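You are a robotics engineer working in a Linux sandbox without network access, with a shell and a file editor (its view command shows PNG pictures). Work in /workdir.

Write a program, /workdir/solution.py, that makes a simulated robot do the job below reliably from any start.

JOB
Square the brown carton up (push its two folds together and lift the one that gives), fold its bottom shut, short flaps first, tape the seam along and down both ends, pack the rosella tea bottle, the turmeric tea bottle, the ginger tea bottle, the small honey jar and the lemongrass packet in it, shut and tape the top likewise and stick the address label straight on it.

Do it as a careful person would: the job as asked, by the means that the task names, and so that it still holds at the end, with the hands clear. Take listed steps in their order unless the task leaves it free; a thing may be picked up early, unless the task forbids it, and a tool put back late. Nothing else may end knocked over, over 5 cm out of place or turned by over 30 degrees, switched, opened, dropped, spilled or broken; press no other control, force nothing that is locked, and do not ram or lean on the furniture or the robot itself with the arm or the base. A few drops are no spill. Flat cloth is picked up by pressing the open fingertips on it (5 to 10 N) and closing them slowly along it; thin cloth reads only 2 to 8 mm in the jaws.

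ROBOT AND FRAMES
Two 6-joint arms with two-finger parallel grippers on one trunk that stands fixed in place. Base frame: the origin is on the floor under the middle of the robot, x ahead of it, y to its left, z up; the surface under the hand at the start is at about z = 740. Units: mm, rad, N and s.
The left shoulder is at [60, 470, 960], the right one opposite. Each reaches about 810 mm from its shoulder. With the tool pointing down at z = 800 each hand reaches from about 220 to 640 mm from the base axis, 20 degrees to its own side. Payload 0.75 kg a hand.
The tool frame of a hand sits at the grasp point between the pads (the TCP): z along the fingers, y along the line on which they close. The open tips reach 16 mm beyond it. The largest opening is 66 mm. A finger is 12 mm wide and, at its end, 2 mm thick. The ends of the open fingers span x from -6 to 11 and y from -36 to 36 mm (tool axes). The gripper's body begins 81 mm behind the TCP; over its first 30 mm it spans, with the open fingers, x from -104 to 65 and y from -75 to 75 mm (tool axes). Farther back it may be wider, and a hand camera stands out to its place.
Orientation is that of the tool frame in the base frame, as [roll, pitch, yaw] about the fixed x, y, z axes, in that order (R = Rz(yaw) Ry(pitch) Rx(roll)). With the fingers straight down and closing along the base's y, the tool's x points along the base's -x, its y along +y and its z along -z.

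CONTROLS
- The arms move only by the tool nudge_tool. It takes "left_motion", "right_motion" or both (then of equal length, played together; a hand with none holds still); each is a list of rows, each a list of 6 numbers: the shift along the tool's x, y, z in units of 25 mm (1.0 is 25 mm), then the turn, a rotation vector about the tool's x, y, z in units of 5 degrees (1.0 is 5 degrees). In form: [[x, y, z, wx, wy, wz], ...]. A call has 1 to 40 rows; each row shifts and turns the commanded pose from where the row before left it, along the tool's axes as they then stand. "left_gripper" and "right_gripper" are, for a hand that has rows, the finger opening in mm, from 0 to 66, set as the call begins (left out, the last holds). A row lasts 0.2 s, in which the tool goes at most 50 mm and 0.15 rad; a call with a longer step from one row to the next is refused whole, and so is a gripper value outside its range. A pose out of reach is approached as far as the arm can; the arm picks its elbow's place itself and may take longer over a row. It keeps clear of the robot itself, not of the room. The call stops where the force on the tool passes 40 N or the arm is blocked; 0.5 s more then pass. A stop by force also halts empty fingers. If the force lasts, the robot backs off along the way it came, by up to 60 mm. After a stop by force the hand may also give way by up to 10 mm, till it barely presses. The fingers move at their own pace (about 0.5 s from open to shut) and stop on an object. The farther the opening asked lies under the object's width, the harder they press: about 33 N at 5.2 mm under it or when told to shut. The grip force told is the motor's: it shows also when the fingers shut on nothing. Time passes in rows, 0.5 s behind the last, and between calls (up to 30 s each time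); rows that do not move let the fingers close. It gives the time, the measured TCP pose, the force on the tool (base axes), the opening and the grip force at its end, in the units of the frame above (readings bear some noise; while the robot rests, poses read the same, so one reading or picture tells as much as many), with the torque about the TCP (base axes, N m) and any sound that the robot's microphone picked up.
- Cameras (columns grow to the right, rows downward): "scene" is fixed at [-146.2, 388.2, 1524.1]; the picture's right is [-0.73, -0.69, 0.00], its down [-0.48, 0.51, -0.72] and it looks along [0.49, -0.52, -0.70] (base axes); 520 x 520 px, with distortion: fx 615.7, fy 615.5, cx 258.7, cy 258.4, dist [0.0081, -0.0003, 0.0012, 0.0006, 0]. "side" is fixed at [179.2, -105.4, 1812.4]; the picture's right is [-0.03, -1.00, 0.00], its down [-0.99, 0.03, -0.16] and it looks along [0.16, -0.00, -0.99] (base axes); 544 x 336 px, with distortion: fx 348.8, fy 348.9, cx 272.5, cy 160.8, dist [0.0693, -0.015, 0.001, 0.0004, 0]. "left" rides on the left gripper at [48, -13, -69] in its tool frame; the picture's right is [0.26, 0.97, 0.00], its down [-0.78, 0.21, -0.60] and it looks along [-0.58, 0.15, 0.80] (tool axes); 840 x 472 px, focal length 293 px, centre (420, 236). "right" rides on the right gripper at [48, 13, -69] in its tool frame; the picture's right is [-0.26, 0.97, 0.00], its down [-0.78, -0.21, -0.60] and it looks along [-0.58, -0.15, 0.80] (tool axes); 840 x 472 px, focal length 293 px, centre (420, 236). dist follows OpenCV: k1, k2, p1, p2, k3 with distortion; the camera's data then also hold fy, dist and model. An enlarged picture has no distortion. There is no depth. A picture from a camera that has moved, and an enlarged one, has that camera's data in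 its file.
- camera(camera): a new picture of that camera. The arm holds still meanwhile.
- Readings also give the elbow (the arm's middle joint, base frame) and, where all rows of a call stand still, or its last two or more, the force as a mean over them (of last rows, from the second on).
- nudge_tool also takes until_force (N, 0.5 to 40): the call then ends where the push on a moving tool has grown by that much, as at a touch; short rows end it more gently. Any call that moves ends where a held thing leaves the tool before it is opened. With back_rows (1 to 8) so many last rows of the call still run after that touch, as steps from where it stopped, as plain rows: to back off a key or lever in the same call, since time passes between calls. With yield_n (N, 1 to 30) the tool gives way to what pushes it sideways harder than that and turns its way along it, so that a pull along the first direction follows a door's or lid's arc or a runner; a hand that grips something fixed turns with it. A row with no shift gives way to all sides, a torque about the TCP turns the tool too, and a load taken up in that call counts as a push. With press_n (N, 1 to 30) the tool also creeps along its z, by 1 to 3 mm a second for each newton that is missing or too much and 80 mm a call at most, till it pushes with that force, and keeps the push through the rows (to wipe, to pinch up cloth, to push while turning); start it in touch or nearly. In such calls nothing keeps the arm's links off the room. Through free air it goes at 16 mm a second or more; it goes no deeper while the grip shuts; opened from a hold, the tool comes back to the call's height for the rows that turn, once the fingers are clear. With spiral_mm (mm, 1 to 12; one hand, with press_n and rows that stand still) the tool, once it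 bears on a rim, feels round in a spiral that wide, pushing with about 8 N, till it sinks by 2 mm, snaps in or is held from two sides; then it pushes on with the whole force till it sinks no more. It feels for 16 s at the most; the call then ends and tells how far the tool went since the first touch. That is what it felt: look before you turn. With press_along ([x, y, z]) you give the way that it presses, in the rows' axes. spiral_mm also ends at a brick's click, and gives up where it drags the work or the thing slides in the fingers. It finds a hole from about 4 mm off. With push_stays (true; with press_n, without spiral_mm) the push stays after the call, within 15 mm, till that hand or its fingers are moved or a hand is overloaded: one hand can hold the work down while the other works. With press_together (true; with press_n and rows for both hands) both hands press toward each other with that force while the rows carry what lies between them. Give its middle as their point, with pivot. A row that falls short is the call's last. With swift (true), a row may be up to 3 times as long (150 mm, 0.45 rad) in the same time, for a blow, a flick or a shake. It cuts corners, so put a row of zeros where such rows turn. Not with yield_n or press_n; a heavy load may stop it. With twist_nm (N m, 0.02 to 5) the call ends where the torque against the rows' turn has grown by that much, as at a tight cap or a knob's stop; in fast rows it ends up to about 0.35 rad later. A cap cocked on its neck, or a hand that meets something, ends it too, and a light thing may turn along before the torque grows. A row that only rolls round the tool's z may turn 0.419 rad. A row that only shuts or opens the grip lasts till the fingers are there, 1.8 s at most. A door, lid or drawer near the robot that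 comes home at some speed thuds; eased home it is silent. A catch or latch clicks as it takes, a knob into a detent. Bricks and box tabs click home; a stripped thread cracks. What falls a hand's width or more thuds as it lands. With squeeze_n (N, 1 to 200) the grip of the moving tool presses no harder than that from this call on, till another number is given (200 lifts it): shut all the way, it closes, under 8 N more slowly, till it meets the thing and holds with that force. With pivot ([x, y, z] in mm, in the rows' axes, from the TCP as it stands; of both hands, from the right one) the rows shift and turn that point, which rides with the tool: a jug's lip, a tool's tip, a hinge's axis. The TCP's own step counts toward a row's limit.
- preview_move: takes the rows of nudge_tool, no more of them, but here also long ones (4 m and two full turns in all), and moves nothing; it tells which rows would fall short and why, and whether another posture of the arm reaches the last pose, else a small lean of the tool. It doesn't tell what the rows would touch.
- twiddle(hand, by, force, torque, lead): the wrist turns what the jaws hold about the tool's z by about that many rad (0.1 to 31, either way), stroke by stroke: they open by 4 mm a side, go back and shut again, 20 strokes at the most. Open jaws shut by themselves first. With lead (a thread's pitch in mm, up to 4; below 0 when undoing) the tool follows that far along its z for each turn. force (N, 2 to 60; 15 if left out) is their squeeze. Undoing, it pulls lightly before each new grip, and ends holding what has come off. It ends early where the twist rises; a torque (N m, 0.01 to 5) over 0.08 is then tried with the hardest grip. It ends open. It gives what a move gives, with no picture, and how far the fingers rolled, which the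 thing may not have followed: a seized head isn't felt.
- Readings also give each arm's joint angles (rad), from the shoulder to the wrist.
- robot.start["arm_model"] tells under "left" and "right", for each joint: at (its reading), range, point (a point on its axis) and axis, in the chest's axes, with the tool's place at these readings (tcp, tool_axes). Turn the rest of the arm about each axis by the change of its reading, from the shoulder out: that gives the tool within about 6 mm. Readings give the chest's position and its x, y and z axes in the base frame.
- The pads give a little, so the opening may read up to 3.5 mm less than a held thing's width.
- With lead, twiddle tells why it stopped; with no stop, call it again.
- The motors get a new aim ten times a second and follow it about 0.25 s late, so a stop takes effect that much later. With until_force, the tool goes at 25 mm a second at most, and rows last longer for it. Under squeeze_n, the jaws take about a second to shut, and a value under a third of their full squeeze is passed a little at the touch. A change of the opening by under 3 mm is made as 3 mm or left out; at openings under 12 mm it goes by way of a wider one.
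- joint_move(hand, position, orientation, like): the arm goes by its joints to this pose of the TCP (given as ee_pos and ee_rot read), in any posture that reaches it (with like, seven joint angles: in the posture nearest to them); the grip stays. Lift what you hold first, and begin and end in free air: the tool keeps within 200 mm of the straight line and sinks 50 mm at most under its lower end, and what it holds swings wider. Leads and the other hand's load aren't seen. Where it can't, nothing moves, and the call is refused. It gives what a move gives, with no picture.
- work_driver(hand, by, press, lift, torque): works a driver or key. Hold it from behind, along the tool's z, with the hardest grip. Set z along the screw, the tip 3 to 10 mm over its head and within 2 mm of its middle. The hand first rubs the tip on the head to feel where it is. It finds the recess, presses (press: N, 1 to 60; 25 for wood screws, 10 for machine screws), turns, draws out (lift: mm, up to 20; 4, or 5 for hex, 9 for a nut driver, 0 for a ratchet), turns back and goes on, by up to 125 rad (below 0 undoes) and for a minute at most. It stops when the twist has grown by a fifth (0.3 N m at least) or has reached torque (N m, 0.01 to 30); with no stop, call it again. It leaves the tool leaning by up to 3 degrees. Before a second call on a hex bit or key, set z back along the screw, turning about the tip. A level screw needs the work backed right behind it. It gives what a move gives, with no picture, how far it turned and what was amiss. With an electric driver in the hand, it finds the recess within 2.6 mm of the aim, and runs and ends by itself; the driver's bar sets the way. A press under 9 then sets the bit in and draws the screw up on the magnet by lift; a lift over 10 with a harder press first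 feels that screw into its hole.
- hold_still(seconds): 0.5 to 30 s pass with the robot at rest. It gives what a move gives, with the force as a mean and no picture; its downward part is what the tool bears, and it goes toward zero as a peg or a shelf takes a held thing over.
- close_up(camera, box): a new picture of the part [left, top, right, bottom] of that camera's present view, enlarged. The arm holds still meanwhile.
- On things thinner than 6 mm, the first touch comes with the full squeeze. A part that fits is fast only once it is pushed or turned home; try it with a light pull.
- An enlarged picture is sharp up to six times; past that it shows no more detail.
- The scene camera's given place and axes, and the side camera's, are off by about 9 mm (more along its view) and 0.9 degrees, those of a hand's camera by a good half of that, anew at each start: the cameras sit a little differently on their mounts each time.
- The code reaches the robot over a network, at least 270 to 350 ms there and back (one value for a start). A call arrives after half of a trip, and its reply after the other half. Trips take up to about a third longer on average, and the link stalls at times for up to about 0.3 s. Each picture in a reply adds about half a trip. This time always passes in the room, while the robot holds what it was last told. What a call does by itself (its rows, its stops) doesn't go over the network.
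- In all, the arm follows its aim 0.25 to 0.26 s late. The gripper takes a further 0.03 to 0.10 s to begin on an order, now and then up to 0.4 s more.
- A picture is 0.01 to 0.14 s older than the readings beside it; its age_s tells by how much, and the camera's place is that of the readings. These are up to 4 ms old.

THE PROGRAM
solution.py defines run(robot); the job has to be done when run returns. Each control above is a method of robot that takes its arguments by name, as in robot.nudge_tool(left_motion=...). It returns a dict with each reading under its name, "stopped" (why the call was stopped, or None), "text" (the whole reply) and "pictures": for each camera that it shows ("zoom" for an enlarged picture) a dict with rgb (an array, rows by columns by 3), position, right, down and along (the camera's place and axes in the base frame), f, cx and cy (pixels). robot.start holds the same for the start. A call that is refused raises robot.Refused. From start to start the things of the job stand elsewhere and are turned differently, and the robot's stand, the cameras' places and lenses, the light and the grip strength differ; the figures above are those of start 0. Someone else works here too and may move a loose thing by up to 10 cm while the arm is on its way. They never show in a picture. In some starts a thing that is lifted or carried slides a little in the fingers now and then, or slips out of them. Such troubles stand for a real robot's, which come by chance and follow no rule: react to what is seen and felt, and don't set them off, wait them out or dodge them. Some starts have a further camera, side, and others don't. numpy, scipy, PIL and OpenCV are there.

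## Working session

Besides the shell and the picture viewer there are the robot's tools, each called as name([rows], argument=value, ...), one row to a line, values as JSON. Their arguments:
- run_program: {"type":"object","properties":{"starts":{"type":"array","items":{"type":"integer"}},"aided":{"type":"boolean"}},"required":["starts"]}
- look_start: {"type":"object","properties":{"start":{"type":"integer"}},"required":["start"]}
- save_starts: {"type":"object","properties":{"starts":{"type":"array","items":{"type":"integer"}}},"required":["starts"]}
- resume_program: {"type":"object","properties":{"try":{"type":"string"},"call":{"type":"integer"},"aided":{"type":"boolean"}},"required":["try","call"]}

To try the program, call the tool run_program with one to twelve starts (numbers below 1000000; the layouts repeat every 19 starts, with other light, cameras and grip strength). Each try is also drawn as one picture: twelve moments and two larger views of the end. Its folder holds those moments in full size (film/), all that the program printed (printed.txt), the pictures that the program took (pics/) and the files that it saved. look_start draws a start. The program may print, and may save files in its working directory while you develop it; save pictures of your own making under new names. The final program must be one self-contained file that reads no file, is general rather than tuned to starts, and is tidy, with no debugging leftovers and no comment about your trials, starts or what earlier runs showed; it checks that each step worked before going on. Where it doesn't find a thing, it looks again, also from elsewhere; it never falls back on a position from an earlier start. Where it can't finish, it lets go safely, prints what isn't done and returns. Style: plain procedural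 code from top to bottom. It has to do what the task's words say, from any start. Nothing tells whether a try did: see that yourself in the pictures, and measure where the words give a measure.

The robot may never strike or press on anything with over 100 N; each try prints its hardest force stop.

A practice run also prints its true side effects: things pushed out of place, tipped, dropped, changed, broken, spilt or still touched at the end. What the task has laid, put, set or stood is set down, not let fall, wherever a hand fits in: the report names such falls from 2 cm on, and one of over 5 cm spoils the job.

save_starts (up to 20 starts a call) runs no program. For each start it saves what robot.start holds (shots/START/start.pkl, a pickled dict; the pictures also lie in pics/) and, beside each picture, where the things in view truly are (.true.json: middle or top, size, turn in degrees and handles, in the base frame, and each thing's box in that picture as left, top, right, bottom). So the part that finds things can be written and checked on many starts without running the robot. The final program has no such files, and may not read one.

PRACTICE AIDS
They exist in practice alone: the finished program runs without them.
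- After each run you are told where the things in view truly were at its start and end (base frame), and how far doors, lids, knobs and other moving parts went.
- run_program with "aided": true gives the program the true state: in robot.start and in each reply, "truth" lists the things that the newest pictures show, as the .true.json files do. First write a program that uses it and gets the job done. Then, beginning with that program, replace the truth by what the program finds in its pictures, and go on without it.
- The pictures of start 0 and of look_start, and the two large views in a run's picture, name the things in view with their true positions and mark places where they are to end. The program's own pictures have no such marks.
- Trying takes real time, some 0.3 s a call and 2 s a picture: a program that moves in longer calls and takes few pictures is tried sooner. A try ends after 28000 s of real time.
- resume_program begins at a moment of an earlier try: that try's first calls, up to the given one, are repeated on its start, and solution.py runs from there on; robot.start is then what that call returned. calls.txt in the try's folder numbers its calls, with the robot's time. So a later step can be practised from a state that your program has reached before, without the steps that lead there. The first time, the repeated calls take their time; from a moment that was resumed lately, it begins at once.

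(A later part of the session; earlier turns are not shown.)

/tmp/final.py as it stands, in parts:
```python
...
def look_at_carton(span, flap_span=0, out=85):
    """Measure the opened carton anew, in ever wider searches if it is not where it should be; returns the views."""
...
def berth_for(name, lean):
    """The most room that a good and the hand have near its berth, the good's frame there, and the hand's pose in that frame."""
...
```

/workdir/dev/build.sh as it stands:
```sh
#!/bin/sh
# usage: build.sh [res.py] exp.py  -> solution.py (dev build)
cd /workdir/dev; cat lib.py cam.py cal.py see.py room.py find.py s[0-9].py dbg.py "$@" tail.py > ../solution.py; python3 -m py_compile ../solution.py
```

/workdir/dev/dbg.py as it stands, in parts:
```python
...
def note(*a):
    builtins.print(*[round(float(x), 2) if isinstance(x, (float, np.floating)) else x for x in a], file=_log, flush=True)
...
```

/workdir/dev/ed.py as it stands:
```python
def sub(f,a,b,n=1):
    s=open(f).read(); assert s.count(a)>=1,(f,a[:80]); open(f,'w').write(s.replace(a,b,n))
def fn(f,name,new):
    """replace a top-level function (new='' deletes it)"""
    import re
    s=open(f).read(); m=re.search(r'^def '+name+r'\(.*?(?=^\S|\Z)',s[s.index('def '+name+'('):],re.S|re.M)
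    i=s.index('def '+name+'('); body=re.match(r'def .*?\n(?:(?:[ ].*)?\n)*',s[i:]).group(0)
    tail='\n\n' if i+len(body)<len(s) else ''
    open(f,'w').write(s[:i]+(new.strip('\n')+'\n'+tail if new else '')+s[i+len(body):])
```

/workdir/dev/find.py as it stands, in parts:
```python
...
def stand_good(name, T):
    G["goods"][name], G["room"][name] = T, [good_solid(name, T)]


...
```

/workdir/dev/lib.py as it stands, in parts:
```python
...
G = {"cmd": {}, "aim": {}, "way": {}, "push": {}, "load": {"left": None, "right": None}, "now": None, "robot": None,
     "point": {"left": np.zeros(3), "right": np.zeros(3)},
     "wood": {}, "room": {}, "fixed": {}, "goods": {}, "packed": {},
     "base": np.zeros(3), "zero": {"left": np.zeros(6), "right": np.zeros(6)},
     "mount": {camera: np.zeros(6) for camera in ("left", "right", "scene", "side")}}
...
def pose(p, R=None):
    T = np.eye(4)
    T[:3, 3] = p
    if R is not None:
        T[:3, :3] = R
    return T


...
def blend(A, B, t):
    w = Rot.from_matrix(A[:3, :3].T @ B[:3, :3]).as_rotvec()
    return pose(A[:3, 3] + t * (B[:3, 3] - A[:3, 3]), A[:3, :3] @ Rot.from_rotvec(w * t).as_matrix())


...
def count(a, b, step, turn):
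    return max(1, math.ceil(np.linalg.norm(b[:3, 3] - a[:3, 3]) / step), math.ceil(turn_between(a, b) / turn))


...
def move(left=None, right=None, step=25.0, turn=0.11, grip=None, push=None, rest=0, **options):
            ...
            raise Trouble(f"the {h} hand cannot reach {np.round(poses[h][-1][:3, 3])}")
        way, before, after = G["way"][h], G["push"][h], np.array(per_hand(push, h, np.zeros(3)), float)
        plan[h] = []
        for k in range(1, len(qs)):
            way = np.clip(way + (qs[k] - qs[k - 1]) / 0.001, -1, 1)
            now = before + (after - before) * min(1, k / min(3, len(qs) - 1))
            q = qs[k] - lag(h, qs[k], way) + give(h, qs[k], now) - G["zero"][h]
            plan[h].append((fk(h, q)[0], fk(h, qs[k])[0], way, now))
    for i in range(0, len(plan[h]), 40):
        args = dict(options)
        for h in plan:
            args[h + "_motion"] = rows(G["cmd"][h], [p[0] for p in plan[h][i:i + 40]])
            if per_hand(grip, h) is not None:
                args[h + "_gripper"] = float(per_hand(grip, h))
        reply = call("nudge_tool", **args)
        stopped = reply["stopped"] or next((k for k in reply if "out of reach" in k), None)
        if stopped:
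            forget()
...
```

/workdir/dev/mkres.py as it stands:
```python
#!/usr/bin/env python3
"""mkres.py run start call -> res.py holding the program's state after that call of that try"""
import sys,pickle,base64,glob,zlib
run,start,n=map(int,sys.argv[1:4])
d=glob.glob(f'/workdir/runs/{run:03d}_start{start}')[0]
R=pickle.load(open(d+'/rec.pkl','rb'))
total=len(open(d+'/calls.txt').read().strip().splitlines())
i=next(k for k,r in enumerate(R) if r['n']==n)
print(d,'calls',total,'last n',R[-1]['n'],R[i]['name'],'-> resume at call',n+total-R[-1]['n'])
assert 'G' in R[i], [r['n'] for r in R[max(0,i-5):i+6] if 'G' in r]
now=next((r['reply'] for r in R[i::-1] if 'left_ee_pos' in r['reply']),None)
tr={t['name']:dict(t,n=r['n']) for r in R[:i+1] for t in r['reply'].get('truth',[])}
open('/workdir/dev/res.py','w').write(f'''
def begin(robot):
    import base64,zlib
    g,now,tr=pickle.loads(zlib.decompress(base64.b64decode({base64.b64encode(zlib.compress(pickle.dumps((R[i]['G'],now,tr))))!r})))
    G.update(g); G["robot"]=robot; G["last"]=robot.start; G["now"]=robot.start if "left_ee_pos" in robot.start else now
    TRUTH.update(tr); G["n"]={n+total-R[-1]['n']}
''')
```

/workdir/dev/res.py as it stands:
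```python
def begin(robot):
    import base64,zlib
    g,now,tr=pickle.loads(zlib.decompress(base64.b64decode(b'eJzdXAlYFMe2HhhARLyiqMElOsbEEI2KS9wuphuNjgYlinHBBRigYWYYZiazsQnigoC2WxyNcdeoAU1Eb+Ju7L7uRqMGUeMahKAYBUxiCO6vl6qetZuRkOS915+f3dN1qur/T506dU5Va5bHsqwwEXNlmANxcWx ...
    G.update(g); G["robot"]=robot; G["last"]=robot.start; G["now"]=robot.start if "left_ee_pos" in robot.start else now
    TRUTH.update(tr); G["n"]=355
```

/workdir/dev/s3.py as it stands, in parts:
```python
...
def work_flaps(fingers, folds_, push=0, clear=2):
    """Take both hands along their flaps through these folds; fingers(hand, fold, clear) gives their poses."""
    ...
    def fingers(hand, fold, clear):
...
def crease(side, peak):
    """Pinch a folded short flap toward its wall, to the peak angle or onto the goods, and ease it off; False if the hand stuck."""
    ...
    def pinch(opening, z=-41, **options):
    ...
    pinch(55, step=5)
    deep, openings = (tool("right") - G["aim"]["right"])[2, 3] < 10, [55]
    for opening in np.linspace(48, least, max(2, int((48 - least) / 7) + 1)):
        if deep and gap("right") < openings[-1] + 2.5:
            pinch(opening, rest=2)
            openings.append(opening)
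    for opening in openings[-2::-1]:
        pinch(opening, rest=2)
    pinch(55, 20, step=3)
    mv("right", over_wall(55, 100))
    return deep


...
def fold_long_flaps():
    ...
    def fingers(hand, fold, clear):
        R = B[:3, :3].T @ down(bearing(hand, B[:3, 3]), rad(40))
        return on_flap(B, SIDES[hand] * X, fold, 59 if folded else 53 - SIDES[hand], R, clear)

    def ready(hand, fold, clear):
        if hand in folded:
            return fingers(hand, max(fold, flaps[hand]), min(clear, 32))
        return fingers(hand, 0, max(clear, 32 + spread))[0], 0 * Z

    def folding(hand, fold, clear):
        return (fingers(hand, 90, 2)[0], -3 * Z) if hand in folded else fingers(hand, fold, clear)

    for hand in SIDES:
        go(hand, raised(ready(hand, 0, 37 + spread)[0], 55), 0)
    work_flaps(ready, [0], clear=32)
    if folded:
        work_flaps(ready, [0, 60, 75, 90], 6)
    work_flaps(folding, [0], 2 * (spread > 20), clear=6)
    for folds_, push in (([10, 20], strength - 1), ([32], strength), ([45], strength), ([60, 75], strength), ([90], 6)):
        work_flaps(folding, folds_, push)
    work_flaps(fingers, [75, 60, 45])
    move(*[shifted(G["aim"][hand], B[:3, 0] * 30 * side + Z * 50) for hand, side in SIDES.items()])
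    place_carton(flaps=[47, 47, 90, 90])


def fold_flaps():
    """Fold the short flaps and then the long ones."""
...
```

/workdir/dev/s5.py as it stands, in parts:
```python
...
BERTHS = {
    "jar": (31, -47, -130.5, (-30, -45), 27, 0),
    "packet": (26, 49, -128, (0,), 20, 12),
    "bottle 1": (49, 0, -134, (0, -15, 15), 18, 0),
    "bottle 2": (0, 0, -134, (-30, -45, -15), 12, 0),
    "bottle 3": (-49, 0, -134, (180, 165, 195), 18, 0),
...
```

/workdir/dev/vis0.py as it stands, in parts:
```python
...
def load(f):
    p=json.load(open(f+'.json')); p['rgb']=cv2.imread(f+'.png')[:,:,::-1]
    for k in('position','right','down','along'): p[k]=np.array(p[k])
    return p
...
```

```bash
cd /workdir/dev; python3 - <<'EOF'
from ed import *
sub('s3.py','''        if hand in folded:
            return fingers(hand, max(fold, flaps[hand]), min(clear, 32))
        return fingers(hand, 0, max(clear, 32 + spread))[0], 0 * Z
''','''        return fingers(hand, max(fold, flaps[hand]), clear) if hand in folded else (fingers(hand, 0, max(clear, 6) + spread)[0], 0 * Z)
''')
sub('s3.py','-3 * Z) if hand in folded','-2 * Z) if hand in folded')
sub('s3.py','ready(hand, 0, 37 + spread)','ready(hand, 0, 37)')
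sub('s3.py','work_flaps(folding, [0], 2 * (spread > 20), clear=6)','work_flaps(folding, [0], 2, clear=6)')
sub('lib.py','''    for i in range(0, len(plan[h]), 40):
        args = dict(options)''','''    for k in reversed(range(len(plan[h]))):
        ends = {h: (plan[h][k - 1][0] if k else G["cmd"][h], plan[h][k][0]) for h in plan}
        if max(count(a, b, 48, 0.145) for a, b in ends.values()) > 1:
            for h, (a, b) in ends.items():
                plan[h].insert(k, (blend(a, b, 0.5), *plan[h][k][1:]))
    for i in range(0, len(plan[h]), 40):
        args = dict(options)''')
sub('s3.py','pinch(55, 20, step=3)','pinch(55, -16, step=3)\n    pinch(55, 6, step=G.get("slow", 1))')
EOF
./mkres.py 83 27 979; cat > e46.py <<'EOF'


def run(robot):
    begin(robot)
    G["step"] = 7
    for slow, peak in ((1, 160), (3, 160), (0.5, 160), (1, 143), (0.25, 160)):
        G["slow"] = slow
        note("slow", slow)
        crease(-1, peak)
        look_at_carton(10, 60)
    G["slow"] = 1
    fold_flaps()
EOF
./build.sh res.py e46.py
```

```text
/workdir/runs/083_start27 calls 1524 last n 1524 close_up -> resume at call 979
```

resume_program(try="083_start27", call=979, aided=true)

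```text
start 27: the program ran to its end; ended at 2063 s after 145 calls; force stops 0; side effects: none; picture: runs/085_start27/film.png
truly, at the start (base frame, mm): brown carton middle [390.0, -199.0, 742.0], turned -82.0 degrees; rosella tea bottle middle [256.0, 172.0, 795.0], turned -148.0 degrees; brown carton inside top [331.0, -208.0, 818.0], turned -82.0 degrees; turmeric tea bottle middle [232.0, 18.0, 795.0], turned -83.0 degrees; ginger tea bottle middle [348.0, 131.0, 795.0], turned -97.0 degrees; small honey jar middle [332.0, 15.0, 772.0], turned 35.0 degrees; lemongrass packet middle [525.0, 151.0, 770.0], turned -73.0 degrees; address label middle [458.0, 25.0, 815.0], turned -98.0 degrees; label feeder middle [484.0, 21.0, 777.0], turned -98.0 degrees; brown carton back wall middle [411.0, -348.0, 751.0], turned to 178.0 degrees (shut 90.0, open 0.0); brown carton back bottom flap middle [308.0, -362.0, 751.0], turned to 0.0 degrees (shut 90.0, open 0.0); brown carton left wall middle [385.0, -165.0, 748.0], turned to 2.0 degrees (shut 90.0, open 0.0); brown carton front bottom flap middle [287.0, -214.0, 742.0], turned to 0.0 degrees (shut 90.0, open 0.0); brown carton left bottom flap middle [286.0, -179.0, 748.0], turned to 0.0 degrees (shut 90.0, open 0.0); brown carton back top flap middle [514.0, -333.0, 751.0], turned to 0.0 degrees (shut 90.0, open 0.0); brown carton front top flap middle [493.0, -185.0, 742.0], turned to 0.0 degrees (shut 90.0, open 0.0)
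truly, at the end (base frame, mm): brown carton middle [300.0, -232.0, 807.0], turned 157.0 degrees; rosella tea bottle middle [337.0, -169.0, 799.0], turned -164.0 degrees; brown carton inside top [330.0, -161.0, 748.0], turned 157.0 degrees; turmeric tea bottle middle [303.0, -205.0, 799.0], turned 114.0 degrees; ginger tea bottle middle [355.0, -121.0, 799.0], turned -79.0 degrees; small honey jar middle [391.0, -154.0, 779.0], turned 141.0 degrees; lemongrass packet middle [296.0, -119.0, 777.0], turned -114.0 degrees; address label middle [458.0, 25.0, 815.0], turned -98.0 degrees; brown carton left top flap middle [396.0, -190.0, 871.0], turned to 87.7 degrees (shut 90.0, open 0.0); brown carton front top flap middle [311.0, -207.0, 900.0], turned to 45.6 degrees (shut 90.0, open 0.0); brown carton back top flap middle [346.0, -114.0, 900.0], turned to 45.6 degrees (shut 90.0, open 0.0); brown carton left wall middle [432.0, -204.0, 807.0], turned to 88.8 degrees (shut 90.0, open 0.0); brown carton right top flap middle [261.0, -131.0, 871.0], turned to 87.7 degrees (shut 90.0, open 0.0); brown carton back wall middle [357.0, -89.0, 807.0], turned to 91.2 degrees (shut 90.0, open 0.0); brown carton left bottom flap middle [396.0, -190.0, 745.0], turned to 89.7 degrees (shut 90.0, open 0.0); brown carton front bottom flap middle [315.0, -197.0, 742.0], turned to 90.0 degrees (shut 90.0, open 0.0)
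truly, parts that move: brown carton back wall turns from 90 (shut) to 0 (open) degrees: 178 at the start, 45 to 178 on the way, 91.2 at the end; brown carton back bottom flap turns from 90 (shut) to 0 (open) degrees: 0 at the start, -7.9 to 90.5 on the way, 90 at the end; brown carton left wall turns from 90 (shut) to 0 (open) degrees: 2 at the start, 2 to 135 on the way, 88.8 at the end; brown carton front bottom flap turns from 90 (shut) to 0 (open) degrees: 0 at the start, -5.8 to 90.4 on the way, 90 at the end; brown carton left bottom flap turns from 90 (shut) to 0 (open) degrees: 0 at the start, 0 to 165.3 on the way, 89.7 at the end; brown carton back top flap turns from 90 (shut) to 0 (open) degrees: 0 at the start, -74.5 to 90.3 on the way, 45.6 at the end; brown carton front top flap turns from 90 (shut) to 0 (open) degrees: 0 at the start, -72.2 to 90.3 on the way, 45.6 at the end; brown carton left top flap turns from 90 (shut) to 0 (open) degrees: 0 at the start, 0 to 138.2 on the way, 87.7 at the end
```

```bash
cd /workdir/dev; grep -E "^(slow|carton|peak|TROUB|END)" ../runs/085_start27/log.txt | cut -c1-200; ./lf.py 85; grep -A1 "^crease" ../runs/085_start27/log.txt | grep -v "^--" | paste - - | sed -n 1,10p | cut -c1-170
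```

```text
slow 1
carton 0.48 #1000 (348,-164,69) shear 3 flaps [-40 -31  91  93] | off [ 47.5 143.8   5.5] yaw 0.0 th 87 [-35.1, -36.5, 82.5, 84.4]
slow 3
carton 0.50 #1022 (343,-164,68) shear 3 flaps [-41 -29  89  99] | off [ 48.8 142.7   5.5] yaw -0.3 th 87 [-35.1, -36.5, 90.1, 84.4]
slow 0.5
carton 0.50 #1044 (341,-164,68) shear 3 flaps [-39 -29  91  99] | off [ 48.9 143.5   5.5] yaw 0.7 th 87 [-35.1, -36.5, 90.1, 84.4]
slow 1
carton 0.51 #1066 (337,-162,68) shear 2 flaps [-40 -29  89  96] | off [ 49.3 143.3   5.5] yaw 0.5 th 87 [-35.1, -36.4, 91.3, 84.4]
slow 0.25
carton 0.50 #1089 (336,-161,68) shear 3 flaps [-38 -31  89  98] | off [ 50.8 144.2   5.5] yaw 0.2 th 87 [-35.0, -36.4, 91.5, 84.4]
carton 0.51 #1097 (334,-161,68) shear 2 flaps [-40 -29  90  98] | off [ 49.7 143.2   5.5] yaw 0.4 th 87 [-35.0, -36.4, 91.5, 84.4]
carton 0.50 #1124 (337,-163,66) shear 2 flaps [45 50 92 95] | off [ 56.2 143.    5.5] yaw -0.2 th 89 [45.6, 45.6, 87.7, 87.7]
END 1124 2061 MB 242
085/27 0 sh 91,84 w87 | 20: 12/18 b7,1 d0 y0 | 32: 24/29 b4,0 d-0 y0 | 45: 37/40 b2,-0 d-0 y0 | 75: 69/74 b1,-1 d-0 y0
crease 55 #983 t=1788 |r [ 448 -175  848] e=[ 1 -2 -4] F=[0 0 4] g=55.1	    C=[ 326 -236  807] 158.7/90 bb=90 bt=-36 fb=90 ft=-35 lb=90 lt=133 lw=87
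crease 48 #984 t=1790 |r [ 442 -172  848] e=[-2  1 -4] F=[8 6 0] g=48.2	    C=[ 326 -236  807] 158.7/90 bb=90 bt=-36 fb=90 ft=-35 lb=90 lt=131 lw=87
crease 41 #985 t=1791 |r [ 444 -172  846] e=[-3  1 -6] F=[-7 -5  3] g=40.3	    C=[ 324 -235  807] 158.7/90 bb=90 bt=-36 fb=90 ft=-35 lb=90 lt=138 lw=87
crease 33 #986 t=1793 |r [ 445 -173  846] e=[-6  3 -6] F=[-8 -5  3] g=38.2	    C=[ 324 -235  807] 158.7/90 bb=90 bt=-36 fb=90 ft=-35 lb=90 lt=138 lw=87
crease 41 #987 t=1794 |r [ 445 -172  847] e=[-3  1 -5] F=[ 7  5 -2] g=41.4	    C=[ 324 -235  807] 158.7/90 bb=90 bt=-36 fb=90 ft=-35 lb=90 lt=137 lw=87
crease 48 #988 t=1796 |r [ 443 -171  849] e=[-1  2 -3] F=[ 9  6 -1] g=48.2	    C=[ 324 -235  807] 158.7/90 bb=90 bt=-36 fb=90 ft=-35 lb=90 lt=132 lw=87
crease 55 #989 t=1797 |r [ 444 -171  848] e=[-3  3 -4] F=[-8 -3  4] g=55.4	    C=[ 324 -235  807] 158.7/90 bb=90 bt=-36 fb=90 ft=-35 lb=90 lt=131 lw=87
crease 55 #990 t=1800 |r [ 443 -172  873] e=[-5  2 -4] F=[-1  0 -4] g=55.4	    C=[ 324 -235  807] 158.7/90 bb=90 bt=-36 ft=-35 lb=90 lt=107 lw=87 rt=84
crease 55 #991 t=1805 |r [ 447 -174  899] e=[ 0 -1  0] F=[ 0  1 -5] g=55.4	    C=[ 324 -235  807] 158.7/90 bb=90 bt=-36 ft=-35 lb=90 lt=91 lw=87 rt=84
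crease 55 #1005 t=1831 |r [ 441 -172  848] e=[-1  0 -4] F=[2 0 4] g=55.1	    C=[ 324 -235  807] 158.7/90 bb=90 bt=-36 fb=90 ft=-35 lb=90 lt=129 lw=87
```

```bash
cd /workdir/dev; grep -h "^berth" ../runs/083_start{9,27,13}/log.txt | sort | uniq -c | sort -k2 | cut -c1-80 | head -40; grep -n "^def carry" -A42 s1.py
```

```text
      2 berth bottle 1 18 3.7 [  51.    0. -134.]
      1 berth bottle 1 18 3.9 [  49.    2. -134.]
      2 berth bottle 1 18 5.9 [  49.   -2. -134.]
      2 berth bottle 1 24 3.7 [  51.    0. -134.]
      1 berth bottle 1 24 3.9 [  49.    2. -134.]
      2 berth bottle 1 24 5.9 [  49.   -2. -134.]
      2 berth bottle 2 12 2.9 [  -4.   -4. -134.]
      2 berth bottle 2 12 6.2 [  -2.   -2. -134.]
      2 berth bottle 2 12 8.8 [   0.   -6. -134.]
      2 berth bottle 2 18 2.9 [  -4.   -4. -134.]
      2 berth bottle 2 18 6.2 [  -2.   -2. -134.]
      2 berth bottle 2 18 8.8 [   0.   -6. -134.]
      2 berth bottle 3 18 5.0 [ -49.   12. -134.]
      2 berth bottle 3 18 6.1 [ -49.   12. -134.]
      2 berth bottle 3 18 7.6 [ -47.   12. -134.]
      2 berth bottle 3 24 5.0 [ -49.   12. -134.]
      2 berth bottle 3 24 6.1 [ -49.   12. -134.]
      2 berth bottle 3 24 7.6 [ -47.   12. -134.]
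      3 berth jar 27 3.4 [  31.   -47.  -130.5]
      5 berth jar 27 9 [  31.   -47.  -130.5]
      3 berth jar 33 7.3 [  31.   -47.  -130.5]
      2 berth jar 33 7.5 [  31.   -47.  -130.5]
      3 berth jar 33 7.6 [  31.   -47.  -130.5]
      5 berth packet 20 8.4 [  26.   49. -128.]
      2 berth packet 20 8.5 [  26.   49. -128.]
      5 berth packet 26 2.6 [  26.   49. -128.]
      2 berth packet 26 2.7 [  26.   49. -128.]
216:def carry(hand, name, P, path, spot, opening, aside=(0, 0, 0)):
217-    """Take a good in pose P, carry it along a path and stand it on a spot; if that fails, it is put back."""
218-    T, D = G["goods"][name], take(hand, name, P)
219-    try:
220-        mv(hand, path[0], step=10)
221-        mv(hand, path[1:], step=15)
222-        set_down(hand, spot @ gauge_good(hand, name, D), opening, aside)
223-    except Trouble:
224-        st("trouble", [hand]); audit_goods(True)  #D
225-        nearest = int(np.argmin([np.linalg.norm((C - tool(hand))[:3, 3] * [1, 1, 0.3]) for C in path]))
226-        mv(hand, path[nearest::-1], step=12)
227-        if gap(hand) > 15:
228-            set_down(hand, T @ gauge_good(hand, name, D), opening_for(name), highest=math.inf)
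229-        raise
230-    rel(hand, [0, 0, max(80, (path[-1] - spot @ D)[2, 3] - kind_of(name)["height"]) - 40], step=12)
231-
232-
233:def carry_path(hand, name, P, spot):
234-    """The lowest free way on which a good, held in pose P, gets over a spot; None if there is none."""
235-    T, solids, width = G["goods"][name], obstacles(name, "table"), width_of(name)
236-    Q, load = spot @ inv(T) @ P, carried(inv(P) @ T, good_balls(name))
237-    if room_for(hand, [raised(Q, h) for h in (0, 20, 45, 80)], opening_for(name), obstacles(name)) < 6:
238-        return None
239-    need = min(15, room_for(hand, [P], width, solids, load) - 2, room_for(hand, [Q], width, solids, load) - 2)
240-    for lift in (30, 90, 135):
241-        path = between(hand, raised(P, lift), raised(Q, lift), 12)
242-        if (room_for(hand, [raised(P, lift / 2)] + path + [raised(Q, lift / 2)], width, solids, load) > need
243-                and room_for(hand, path, width, G["room"]["table"], load) > 10):
244-            return path
245-    return None
246-
247-
248-def transfer_plan(name, spots, hand="left", leans=None):
249-    """The hand, its grip, its way and the first of the spots that it can take a good to; None if there is none."""
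250-    for P in grips(hand, name, leans)[:12]:
251-        for spot in spots:
252-            path = carry_path(hand, name, P, spot)
253-            if path:
254-                return hand, P, path, spot
255-    return None
256-
257-
258-def transfer(name, plan):
259-    if plan is None:
260-        raise Trouble(f"no way is free for the {name.split()[0]}")
261-    hand, P, path, spot = plan
262-    note("transfer", hand, name, attitude_of(G["goods"][name]), show_frame(G["goods"][name]), "->", attitude_of(spot), show_frame(spot), "lift", round(path[0][2, 3] - P[2, 3]), "lean", round(deg(math.acos(-P[2, 2]))))  #D
263-    rest(*[other for other in SHOULDER if other != hand])
264-    carry(hand, name, P, path, spot, opening_for(name))
265-    stand_good(name, spot)
266-    audit_goods(True)  #D
267-
268-
269-def free_places(name, xs, ys, cost, busy, radius):
270-    """Places on the table, the cheapest first, that are that far from the other things and from the busy balls."""
271-    solids, found = obstacles(name, "table"), []
272-    points = grid(xs, ys, TABLE, 15).reshape(-1, 3)
273-    for p in points[on_table(points, max(45, radius))]:
274-        room = distance(np.array([(*p[:2], TABLE + z, radius) for z in (25, 55, 85)]), solids)
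275-        column = solid(pose(p), (0, 0), (0, 0), (0, kind_of(name)["height"] - 0.65 * radius), radius)
```

```bash
cd /workdir/dev; python3 - <<'EOF' 2>&1 | cut -c1-150
exec(open('kp.py').read())
R=pickle.load(open('/workdir/runs/083_start27/rec.pkl','rb'))
r=[r for r in R if 'G' in r and r['G'].get('step')==6 and not r['G']['packed']][-1]
G.update(r['G']); G['now']=r['reply']
for b in ((31,-47,-130.5,(-30,-45),27,0),(25,-32,-130.5,(-30,-45),27,0),(28,-32,-130.5,(-30,-45),27,0),(25,-32,-130.5,(-45,),27,0),(25,-32,-130.5,(-15,),27,0),(25,-32,-130.5,(0,),27,0),(25,-32,-130.5,(-30,),22,0),(25,-32,-130.5,(-15,),22,0)):
    BERTHS['jar']=b; print(b,end=' '); berth_for('jar',b[4])
r=[r for r in R if 'G' in r and r['G'].get('step')==6 and len(r['G']['packed'])==1][-1]
G.update(r['G']); G['now']=r['reply']
stand_good('jar',G['carton']['B']@pose([25,-32,-130.5])); G['packed']['jar']=G['goods'].pop('jar')
for b in ((26,49,-128,(0,),20,12),(26,61,-128,(0,),20,12),(26,61,-126.5,(0,),20,16),(26,61,-126,(0,),20,18),(26,61,-125,(0,),20,20),(26,63,-125,(0,),20,20),(26,61,-124,(0,),20,23)):
    BERTHS['packet']=b; print(b,end=' '); berth_for('packet',b[4])
EOF
grep -n "^def set_down" -A22 s1.py
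```

```text
(31, -47, -130.5, (-30, -45), 27, 0) berth jar 27 3.4 [  31.   -47.  -130.5]
(25, -32, -130.5, (-30, -45), 27, 0) berth jar 27 9 [  25.   -32.  -130.5]
(28, -32, -130.5, (-30, -45), 27, 0) berth jar 27 9 [  28.   -32.  -130.5]
(25, -32, -130.5, (-45,), 27, 0) berth jar 27 6.6 [  25.   -32.  -130.5]
(25, -32, -130.5, (-15,), 27, 0) berth jar 27 0.6 [  25.   -32.  -130.5]
(25, -32, -130.5, (0,), 27, 0) berth jar 27 -9.7 [  25.   -32.  -130.5]
(25, -32, -130.5, (-30,), 22, 0) berth jar 22 9 [  25.   -32.  -130.5]
(25, -32, -130.5, (-15,), 22, 0) berth jar 22 -1.4 [  25.   -32.  -130.5]
(26, 49, -128, (0,), 20, 12) berth packet 20 4.1 [  26.   49. -128.]
(26, 61, -128, (0,), 20, 12) berth packet 20 2.0 [  26.   61. -128.]
(26, 61, -126.5, (0,), 20, 16) berth packet 20 8.5 [  26.    61.  -126.5]
(26, 61, -126, (0,), 20, 18) berth packet 20 6.2 [  26.   61. -126.]
(26, 61, -125, (0,), 20, 20) berth packet 20 3.5 [  26.   61. -125.]
(26, 63, -125, (0,), 20, 20) berth packet 20 4.7 [  26.   63. -125.]
(26, 61, -124, (0,), 20, 23) berth packet 20 -0.9 [  26.   61. -124.]
198:def set_down(hand, Q, opening, aside=(0, 0, 0), highest=26):
199-    """Lower what the hand holds till it stands, open gently and rise off it; above a rim's height it keeps aside."""
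200-    Q = shifted(Q, settle(hand, pose([*(Q[:3, 3] + aside)[:2], G["aim"][hand][2, 3] - 6], Q[:3, :3]), (1, 1, 0), 1.5))
201-    for height, step in ((122, 12), (116, 4), (55, 12), (38, 8), (24, 8), (16, 4), (8, 4), (-1.5, 3)):
202-        if G["aim"][hand][2, 3] > Q[2, 3] + height:
203-            mv(hand, shifted(raised(Q, height), np.multiply(aside, height > 120)), step=step)
204-            if (tool(hand) - Q)[2, 3] > height + (4.5 if height < 24 else 11):
205-                break
206-    height, width = (tool(hand) - Q)[2, 3], gap(hand)
207-    st(f"set {height:.0f}", [hand])  #D
208-    if height > highest:
209-        raise Trouble("something is in the way of setting down")
210-    mv(hand, raised(Q, height - 2), grip=0, rest=4, squeeze_n=3)
211-    set_grip(hand, min(66, width + 5))
212-    set_grip(hand, opening)
213-    mv(hand, raised(Q, height + 40), step=8)
214-
215-
216-def carry(hand, name, P, path, spot, opening, aside=(0, 0, 0)):
217-    """Take a good in pose P, carry it along a path and stand it on a spot; if that fails, it is put back."""
218-    T, D = G["goods"][name], take(hand, name, P)
219-    try:
220-        mv(hand, path[0], step=10)
```

```bash
cd /workdir/dev; python3 - <<'EOF'
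from ed import *
sub('s3.py','pinch(55, -16, step=3)\n    pinch(55, 6, step=G.get("slow", 1))','pinch(55, 15, step=1.5)')
sub('s5.py','"jar": (31, -47, -130.5,','"jar": (26, -32, -130.5,')
sub('s5.py','"packet": (26, 49, -128, (0,), 20, 12)','"packet": (26, 62, -126.5, (0,), 20, 16)')
sub('s5.py','"bottle 1": (49, 0,','"bottle 1": (49, 12,')
sub('s5.py','"bottle 2": (0, 0,','"bottle 2": (0, 10,')
EOF
./build.sh e0.py; (./dry2.py 0 1 2 3 4 5 6 7 8 9 > /tmp/d1.txt 2>&1 &  ./dry2.py 10 11 12 13 14 15 16 17 18 > /tmp/d2.txt 2>&1; wait); cat /tmp/d1.txt /tmp/d2.txt | grep -E "##|TROUB|FAIL|CRASH|DRY|END|Error" | cut -c1-160 | paste - - ; grep -h "^berth" /tmp/d1.txt /tmp/d2.txt | sort | uniq -c | sort -k2 | cut -c1-80 | grep -E "1 18|2 12|3 18|jar 27|packet 20"
```

```text
## 0 cpu 26	END 752 1863 MB 110
## 1 cpu 26	END 785 1951 MB 151
## 2 cpu 27	END 791 1953 MB 174
## 3 cpu 28	END 756 1887 MB 175
## 4 cpu 28	END 776 1929 MB 175
## 5 cpu 29	END 803 1988 MB 175
## 6 cpu 26	END 780 1925 MB 175
## 7 cpu 30	END 774 1938 MB 176
## 8 cpu 28	END 809 1995 MB 176
## 9 cpu 26	END 779 1936 MB 176
## 10 cpu 28	END 776 1935 MB 110
## 11 cpu 26	END 773 1924 MB 152
## 12 cpu 28	END 767 1908 MB 174
## 13 cpu 28	END 805 1992 MB 174
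## 14 cpu 28	END 760 1892 MB 174
## 15 cpu 29	END 816 2022 MB 175
## 16 cpu 28	END 763 1896 MB 175
## 17 cpu 26	END 775 1936 MB 175
## 18 cpu 28	END 778 1932 MB 175
```

```bash
cd /workdir/dev; mkdir -p bak86; cp lib.py cam.py cal.py see.py room.py find.py s[0-9].py bak86/
```

```text
(no output)
```

run_program(starts=[22,23,24,26,29,34,36,50,46,54,32,52], aided=true)

```text
start 22: the program ran to its end; ended at 2038 s after 1081 calls; force stops 0; side effects: none; picture: runs/086_start22/film.png
truly, at the start (base frame, mm): brown carton middle [349.0, -175.0, 742.0], turned -75.0 degrees; rosella tea bottle middle [310.0, 1.0, 795.0], turned 140.0 degrees; brown carton inside top [291.0, -190.0, 818.0], turned -75.0 degrees; turmeric tea bottle middle [402.0, 162.0, 795.0], turned 49.0 degrees; ginger tea bottle middle [344.0, 283.0, 795.0], turned -18.0 degrees; small honey jar middle [407.0, 50.0, 772.0], turned -82.0 degrees; lemongrass packet middle [466.0, 251.0, 770.0], turned 174.0 degrees; address label middle [572.0, 131.0, 815.0], turned -82.0 degrees; brown carton left wall middle [340.0, -141.0, 748.0], turned to 2.0 degrees (shut 90.0, open 0.0); brown carton left bottom flap middle [243.0, -167.0, 748.0], turned to 0.0 degrees (shut 90.0, open 0.0); brown carton left top flap middle [436.0, -114.0, 748.0], turned to 0.0 degrees (shut 90.0, open 0.0); brown carton front bottom flap middle [249.0, -202.0, 742.0], turned to 0.0 degrees (shut 90.0, open 0.0); brown carton front top flap middle [449.0, -147.0, 742.0], turned to 0.0 degrees (shut 90.0, open 0.0); brown carton back wall middle [389.0, -319.0, 751.0], turned to 178.0 degrees (shut 90.0, open 0.0); brown carton back bottom flap middle [288.0, -347.0, 751.0], turned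 to 0.0 degrees (shut 90.0, open 0.0); brown carton back top flap middle [489.0, -292.0, 751.0], turned to 0.0 degrees (shut 90.0, open 0.0)
truly, at the end (base frame, mm): brown carton middle [315.0, -239.0, 807.0], turned 155.0 degrees; rosella tea bottle middle [356.0, -117.0, 799.0], turned 137.0 degrees; brown carton inside top [348.0, -170.0, 748.0], turned 155.0 degrees; turmeric tea bottle middle [332.0, -168.0, 799.0], turned -60.0 degrees; ginger tea bottle middle [337.0, -218.0, 799.0], turned 179.0 degrees; small honey jar middle [379.0, -155.0, 778.0], turned -69.0 degrees; lemongrass packet middle [303.0, -122.0, 777.0], turned -115.0 degrees; address label middle [332.0, -206.0, 875.0], turned -115.0 degrees; brown carton front top flap middle [331.0, -204.0, 873.0], turned to 90.3 degrees (shut 90.0, open 0.0); brown carton left top flap middle [412.0, -201.0, 867.0], turned to 93.9 degrees (shut 90.0, open 0.0); blue tape gun middle [458.0, -559.0, 769.0], turned 27.0 degrees; brown carton left wall middle [447.0, -216.0, 807.0], turned to 88.4 degrees (shut 90.0, open 0.0); brown carton back top flap middle [361.0, -133.0, 873.0], turned to 90.3 degrees (shut 90.0, open 0.0); brown carton right top flap middle [280.0, -136.0, 869.0], turned to 90.0 degrees (shut 90.0, open 0.0); brown carton front bottom flap middle [331.0, -204.0, 742.0], turned to 90.0 degrees (shut 90.0, open 0.0); brown carton left bottom flap middle [412.0, -201.0, 745.0], turned to 89.7 degrees (shut 90.0, open 0.0)
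truly, parts that move: brown carton left wall turns from 90 (shut) to 0 (open) degrees: 2 at the start, 2 to 135 on the way, 88.4 at the end; brown carton left bottom flap turns from 90 (shut) to 0 (open) degrees: 0 at the start, 0 to 162.6 on the way, 89.7 at the end; brown carton left top flap turns from 90 (shut) to 0 (open) degrees: 0 at the start, 0 to 165.5 on the way, 93.9 at the end; brown carton front bottom flap turns from 90 (shut) to 0 (open) degrees: 0 at the start, 0 to 90.5 on the way, 90 at the end; brown carton front top flap turns from 90 (shut) to 0 (open) degrees: 0 at the start, -67.7 to 90.5 on the way, 90.3 at the end; brown carton back wall turns from 90 (shut) to 0 (open) degrees: 178 at the start, 45 to 178 on the way, 91.6 at the end; brown carton back bottom flap turns from 90 (shut) to 0 (open) degrees: 0 at the start, -7 to 90.6 on the way, 90 at the end; brown carton back top flap turns from 90 (shut) to 0 (open) degrees: 0 at the start, -76.7 to 90.4 on the way, 90.3 at the end
The carton is packed, taped and labelled.

start 23: the program ran to its end; ended at 2181 s after 1134 calls; force stops 0; side effects: none; picture: runs/086_start23/film.png
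truly, at the start (base frame, mm): brown carton middle [307.0, -240.0, 742.0], turned -79.0 degrees; rosella tea bottle middle [242.0, -38.0, 795.0], turned -93.0 degrees; brown carton inside top [249.0, -251.0, 818.0], turned -79.0 degrees; turmeric tea bottle middle [342.0, -54.0, 795.0], turned 116.0 degrees; ginger tea bottle middle [240.0, 22.0, 795.0], turned -80.0 degrees; small honey jar middle [380.0, 49.0, 772.0], turned 95.0 degrees; lemongrass packet middle [361.0, 185.0, 770.0], turned -157.0 degrees; address label middle [511.0, -7.0, 815.0], turned -122.0 degrees; label feeder middle [533.0, -21.0, 777.0], turned -122.0 degrees; brown carton back top flap middle [437.0, -368.0, 751.0], turned to 0.0 degrees (shut 90.0, open 0.0); brown carton back wall middle [335.0, -387.0, 751.0], turned to 178.0 degrees (shut 90.0, open 0.0); brown carton left top flap middle [399.0, -187.0, 748.0], turned to 0.0 degrees (shut 90.0, open 0.0); brown carton left wall middle [301.0, -206.0, 748.0], turned to 2.0 degrees (shut 90.0, open 0.0); brown carton front top flap middle [409.0, -221.0, 742.0], turned to 0.0 degrees (shut 90.0, open 0.0); brown carton back bottom flap middle [233.0, -406.0, 751.0], turned to 0.0 degrees (shut 90.0, open 0.0); brown carton left bottom flap middle [203.0, -224.0, 748.0], turned to 0.0 degrees (shut 90.0, open 0.0)
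truly, at the end (base frame, mm): brown carton middle [325.0, -232.0, 807.0], turned 157.0 degrees; rosella tea bottle middle [342.0, -210.0, 799.0], turned 105.0 degrees; brown carton inside top [355.0, -162.0, 748.0], turned 157.0 degrees; turmeric tea bottle middle [341.0, -160.0, 799.0], turned -168.0 degrees; ginger tea bottle middle [360.0, -109.0, 799.0], turned -99.0 degrees; small honey jar middle [388.0, -146.0, 778.0], turned 102.0 degrees; lemongrass packet middle [310.0, -113.0, 777.0], turned -115.0 degrees; address label middle [340.0, -188.0, 875.0], turned -113.0 degrees; brown carton front top flap middle [340.0, -197.0, 873.0], turned to 90.3 degrees (shut 90.0, open 0.0); brown carton left top flap middle [421.0, -191.0, 865.0], turned to 96.6 degrees (shut 90.0, open 0.0); blue tape gun middle [400.0, -641.0, 769.0], turned 23.0 degrees; brown carton left wall middle [457.0, -205.0, 807.0], turned to 88.6 degrees (shut 90.0, open 0.0); brown carton back top flap middle [367.0, -125.0, 873.0], turned to 90.3 degrees (shut 90.0, open 0.0); brown carton right top flap middle [286.0, -131.0, 869.0], turned to 90.0 degrees (shut 90.0, open 0.0); brown carton front bottom flap middle [340.0, -197.0, 742.0], turned to 90.0 degrees (shut 90.0, open 0.0); brown carton left bottom flap middle [421.0, -191.0, 745.0], turned to 89.7 degrees (shut 90.0, open 0.0)
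truly, parts that move: brown carton back top flap turns from 90 (shut) to 0 (open) degrees: 0 at the start, -72.5 to 90.4 on the way, 90.3 at the end; brown carton back wall turns from 90 (shut) to 0 (open) degrees: 178 at the start, 45 to 178 on the way, 91.4 at the end; brown carton left top flap turns from 90 (shut) to 0 (open) degrees: 0 at the start, 0 to 163.3 on the way, 96.6 at the end; brown carton left wall turns from 90 (shut) to 0 (open) degrees: 2 at the start, 2 to 135 on the way, 88.6 at the end; brown carton front top flap turns from 90 (shut) to 0 (open) degrees: 0 at the start, -67.2 to 90.5 on the way, 90.3 at the end; brown carton back bottom flap turns from 90 (shut) to 0 (open) degrees: 0 at the start, -10.9 to 90.4 on the way, 90 at the end; brown carton left bottom flap turns from 90 (shut) to 0 (open) degrees: 0 at the start, 0 to 155.3 on the way, 89.7 at the end; brown carton front bottom flap turns from 90 (shut) to 0 (open) degrees: 0 at the start, 0 to 90.3 on the way, 90 at the end
The carton is packed, taped and labelled.

start 24: the program ran to its end; ended at 2080 s after 1116 calls; force stops 0; side effects: none; picture: runs/086_start24/film.png
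truly, at the start (base frame, mm): brown carton middle [303.0, -240.0, 742.0], turned -93.0 degrees; rosella tea bottle middle [306.0, 74.0, 795.0], turned 113.0 degrees; brown carton inside top [244.0, -237.0, 818.0], turned -93.0 degrees; turmeric tea bottle middle [214.0, 20.0, 795.0], turned 29.0 degrees; ginger tea bottle middle [246.0, 174.0, 795.0], turned 57.0 degrees; small honey jar middle [311.0, -2.0, 772.0], turned 112.0 degrees; lemongrass packet middle [370.0, 188.0, 770.0], turned 152.0 degrees; address label middle [446.0, -7.0, 815.0], turned -108.0 degrees; brown carton back top flap middle [400.0, -395.0, 751.0], turned to 0.0 degrees (shut 90.0, open 0.0); brown carton back wall middle [296.0, -389.0, 751.0], turned to 178.0 degrees (shut 90.0, open 0.0); brown carton front top flap middle [407.0, -245.0, 742.0], turned to 0.0 degrees (shut 90.0, open 0.0); label feeder middle [470.0, -15.0, 777.0], turned -108.0 degrees; brown carton left top flap middle [405.0, -210.0, 748.0], turned to 0.0 degrees (shut 90.0, open 0.0); brown carton left wall middle [305.0, -205.0, 748.0], turned to 2.0 degrees (shut 90.0, open 0.0); brown carton back bottom flap middle [192.0, -384.0, 751.0], turned to 0.0 degrees (shut 90.0, open 0.0); brown carton front bottom flap middle [200.0, -235.0, 742.0], turned to 0.0 degrees (shut 90.0, open 0.0)
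truly, at the end (base frame, mm): brown carton middle [327.0, -236.0, 807.0], turned 157.0 degrees; rosella tea bottle middle [343.0, -211.0, 799.0], turned -49.0 degrees; brown carton inside top [357.0, -165.0, 748.0], turned 157.0 degrees; turmeric tea bottle middle [367.0, -108.0, 799.0], turned 82.0 degrees; ginger tea bottle middle [345.0, -165.0, 799.0], turned -47.0 degrees; small honey jar middle [388.0, -148.0, 778.0], turned 38.0 degrees; lemongrass packet middle [316.0, -119.0, 777.0], turned -112.0 degrees; address label middle [341.0, -195.0, 875.0], turned -111.0 degrees; brown carton front top flap middle [342.0, -201.0, 873.0], turned to 90.4 degrees (shut 90.0, open 0.0); brown carton left top flap middle [423.0, -194.0, 866.0], turned to 95.0 degrees (shut 90.0, open 0.0); blue tape gun middle [403.0, -614.0, 769.0], turned -2.0 degrees; brown carton left wall middle [458.0, -207.0, 807.0], turned to 88.4 degrees (shut 90.0, open 0.0); brown carton back top flap middle [368.0, -128.0, 873.0], turned to 90.3 degrees (shut 90.0, open 0.0); brown carton right top flap middle [287.0, -135.0, 869.0], turned to 90.4 degrees (shut 90.0, open 0.0); brown carton front bottom flap middle [342.0, -201.0, 742.0], turned to 90.0 degrees (shut 90.0, open 0.0); brown carton left bottom flap middle [423.0, -193.0, 745.0], turned to 89.7 degrees (shut 90.0, open 0.0)
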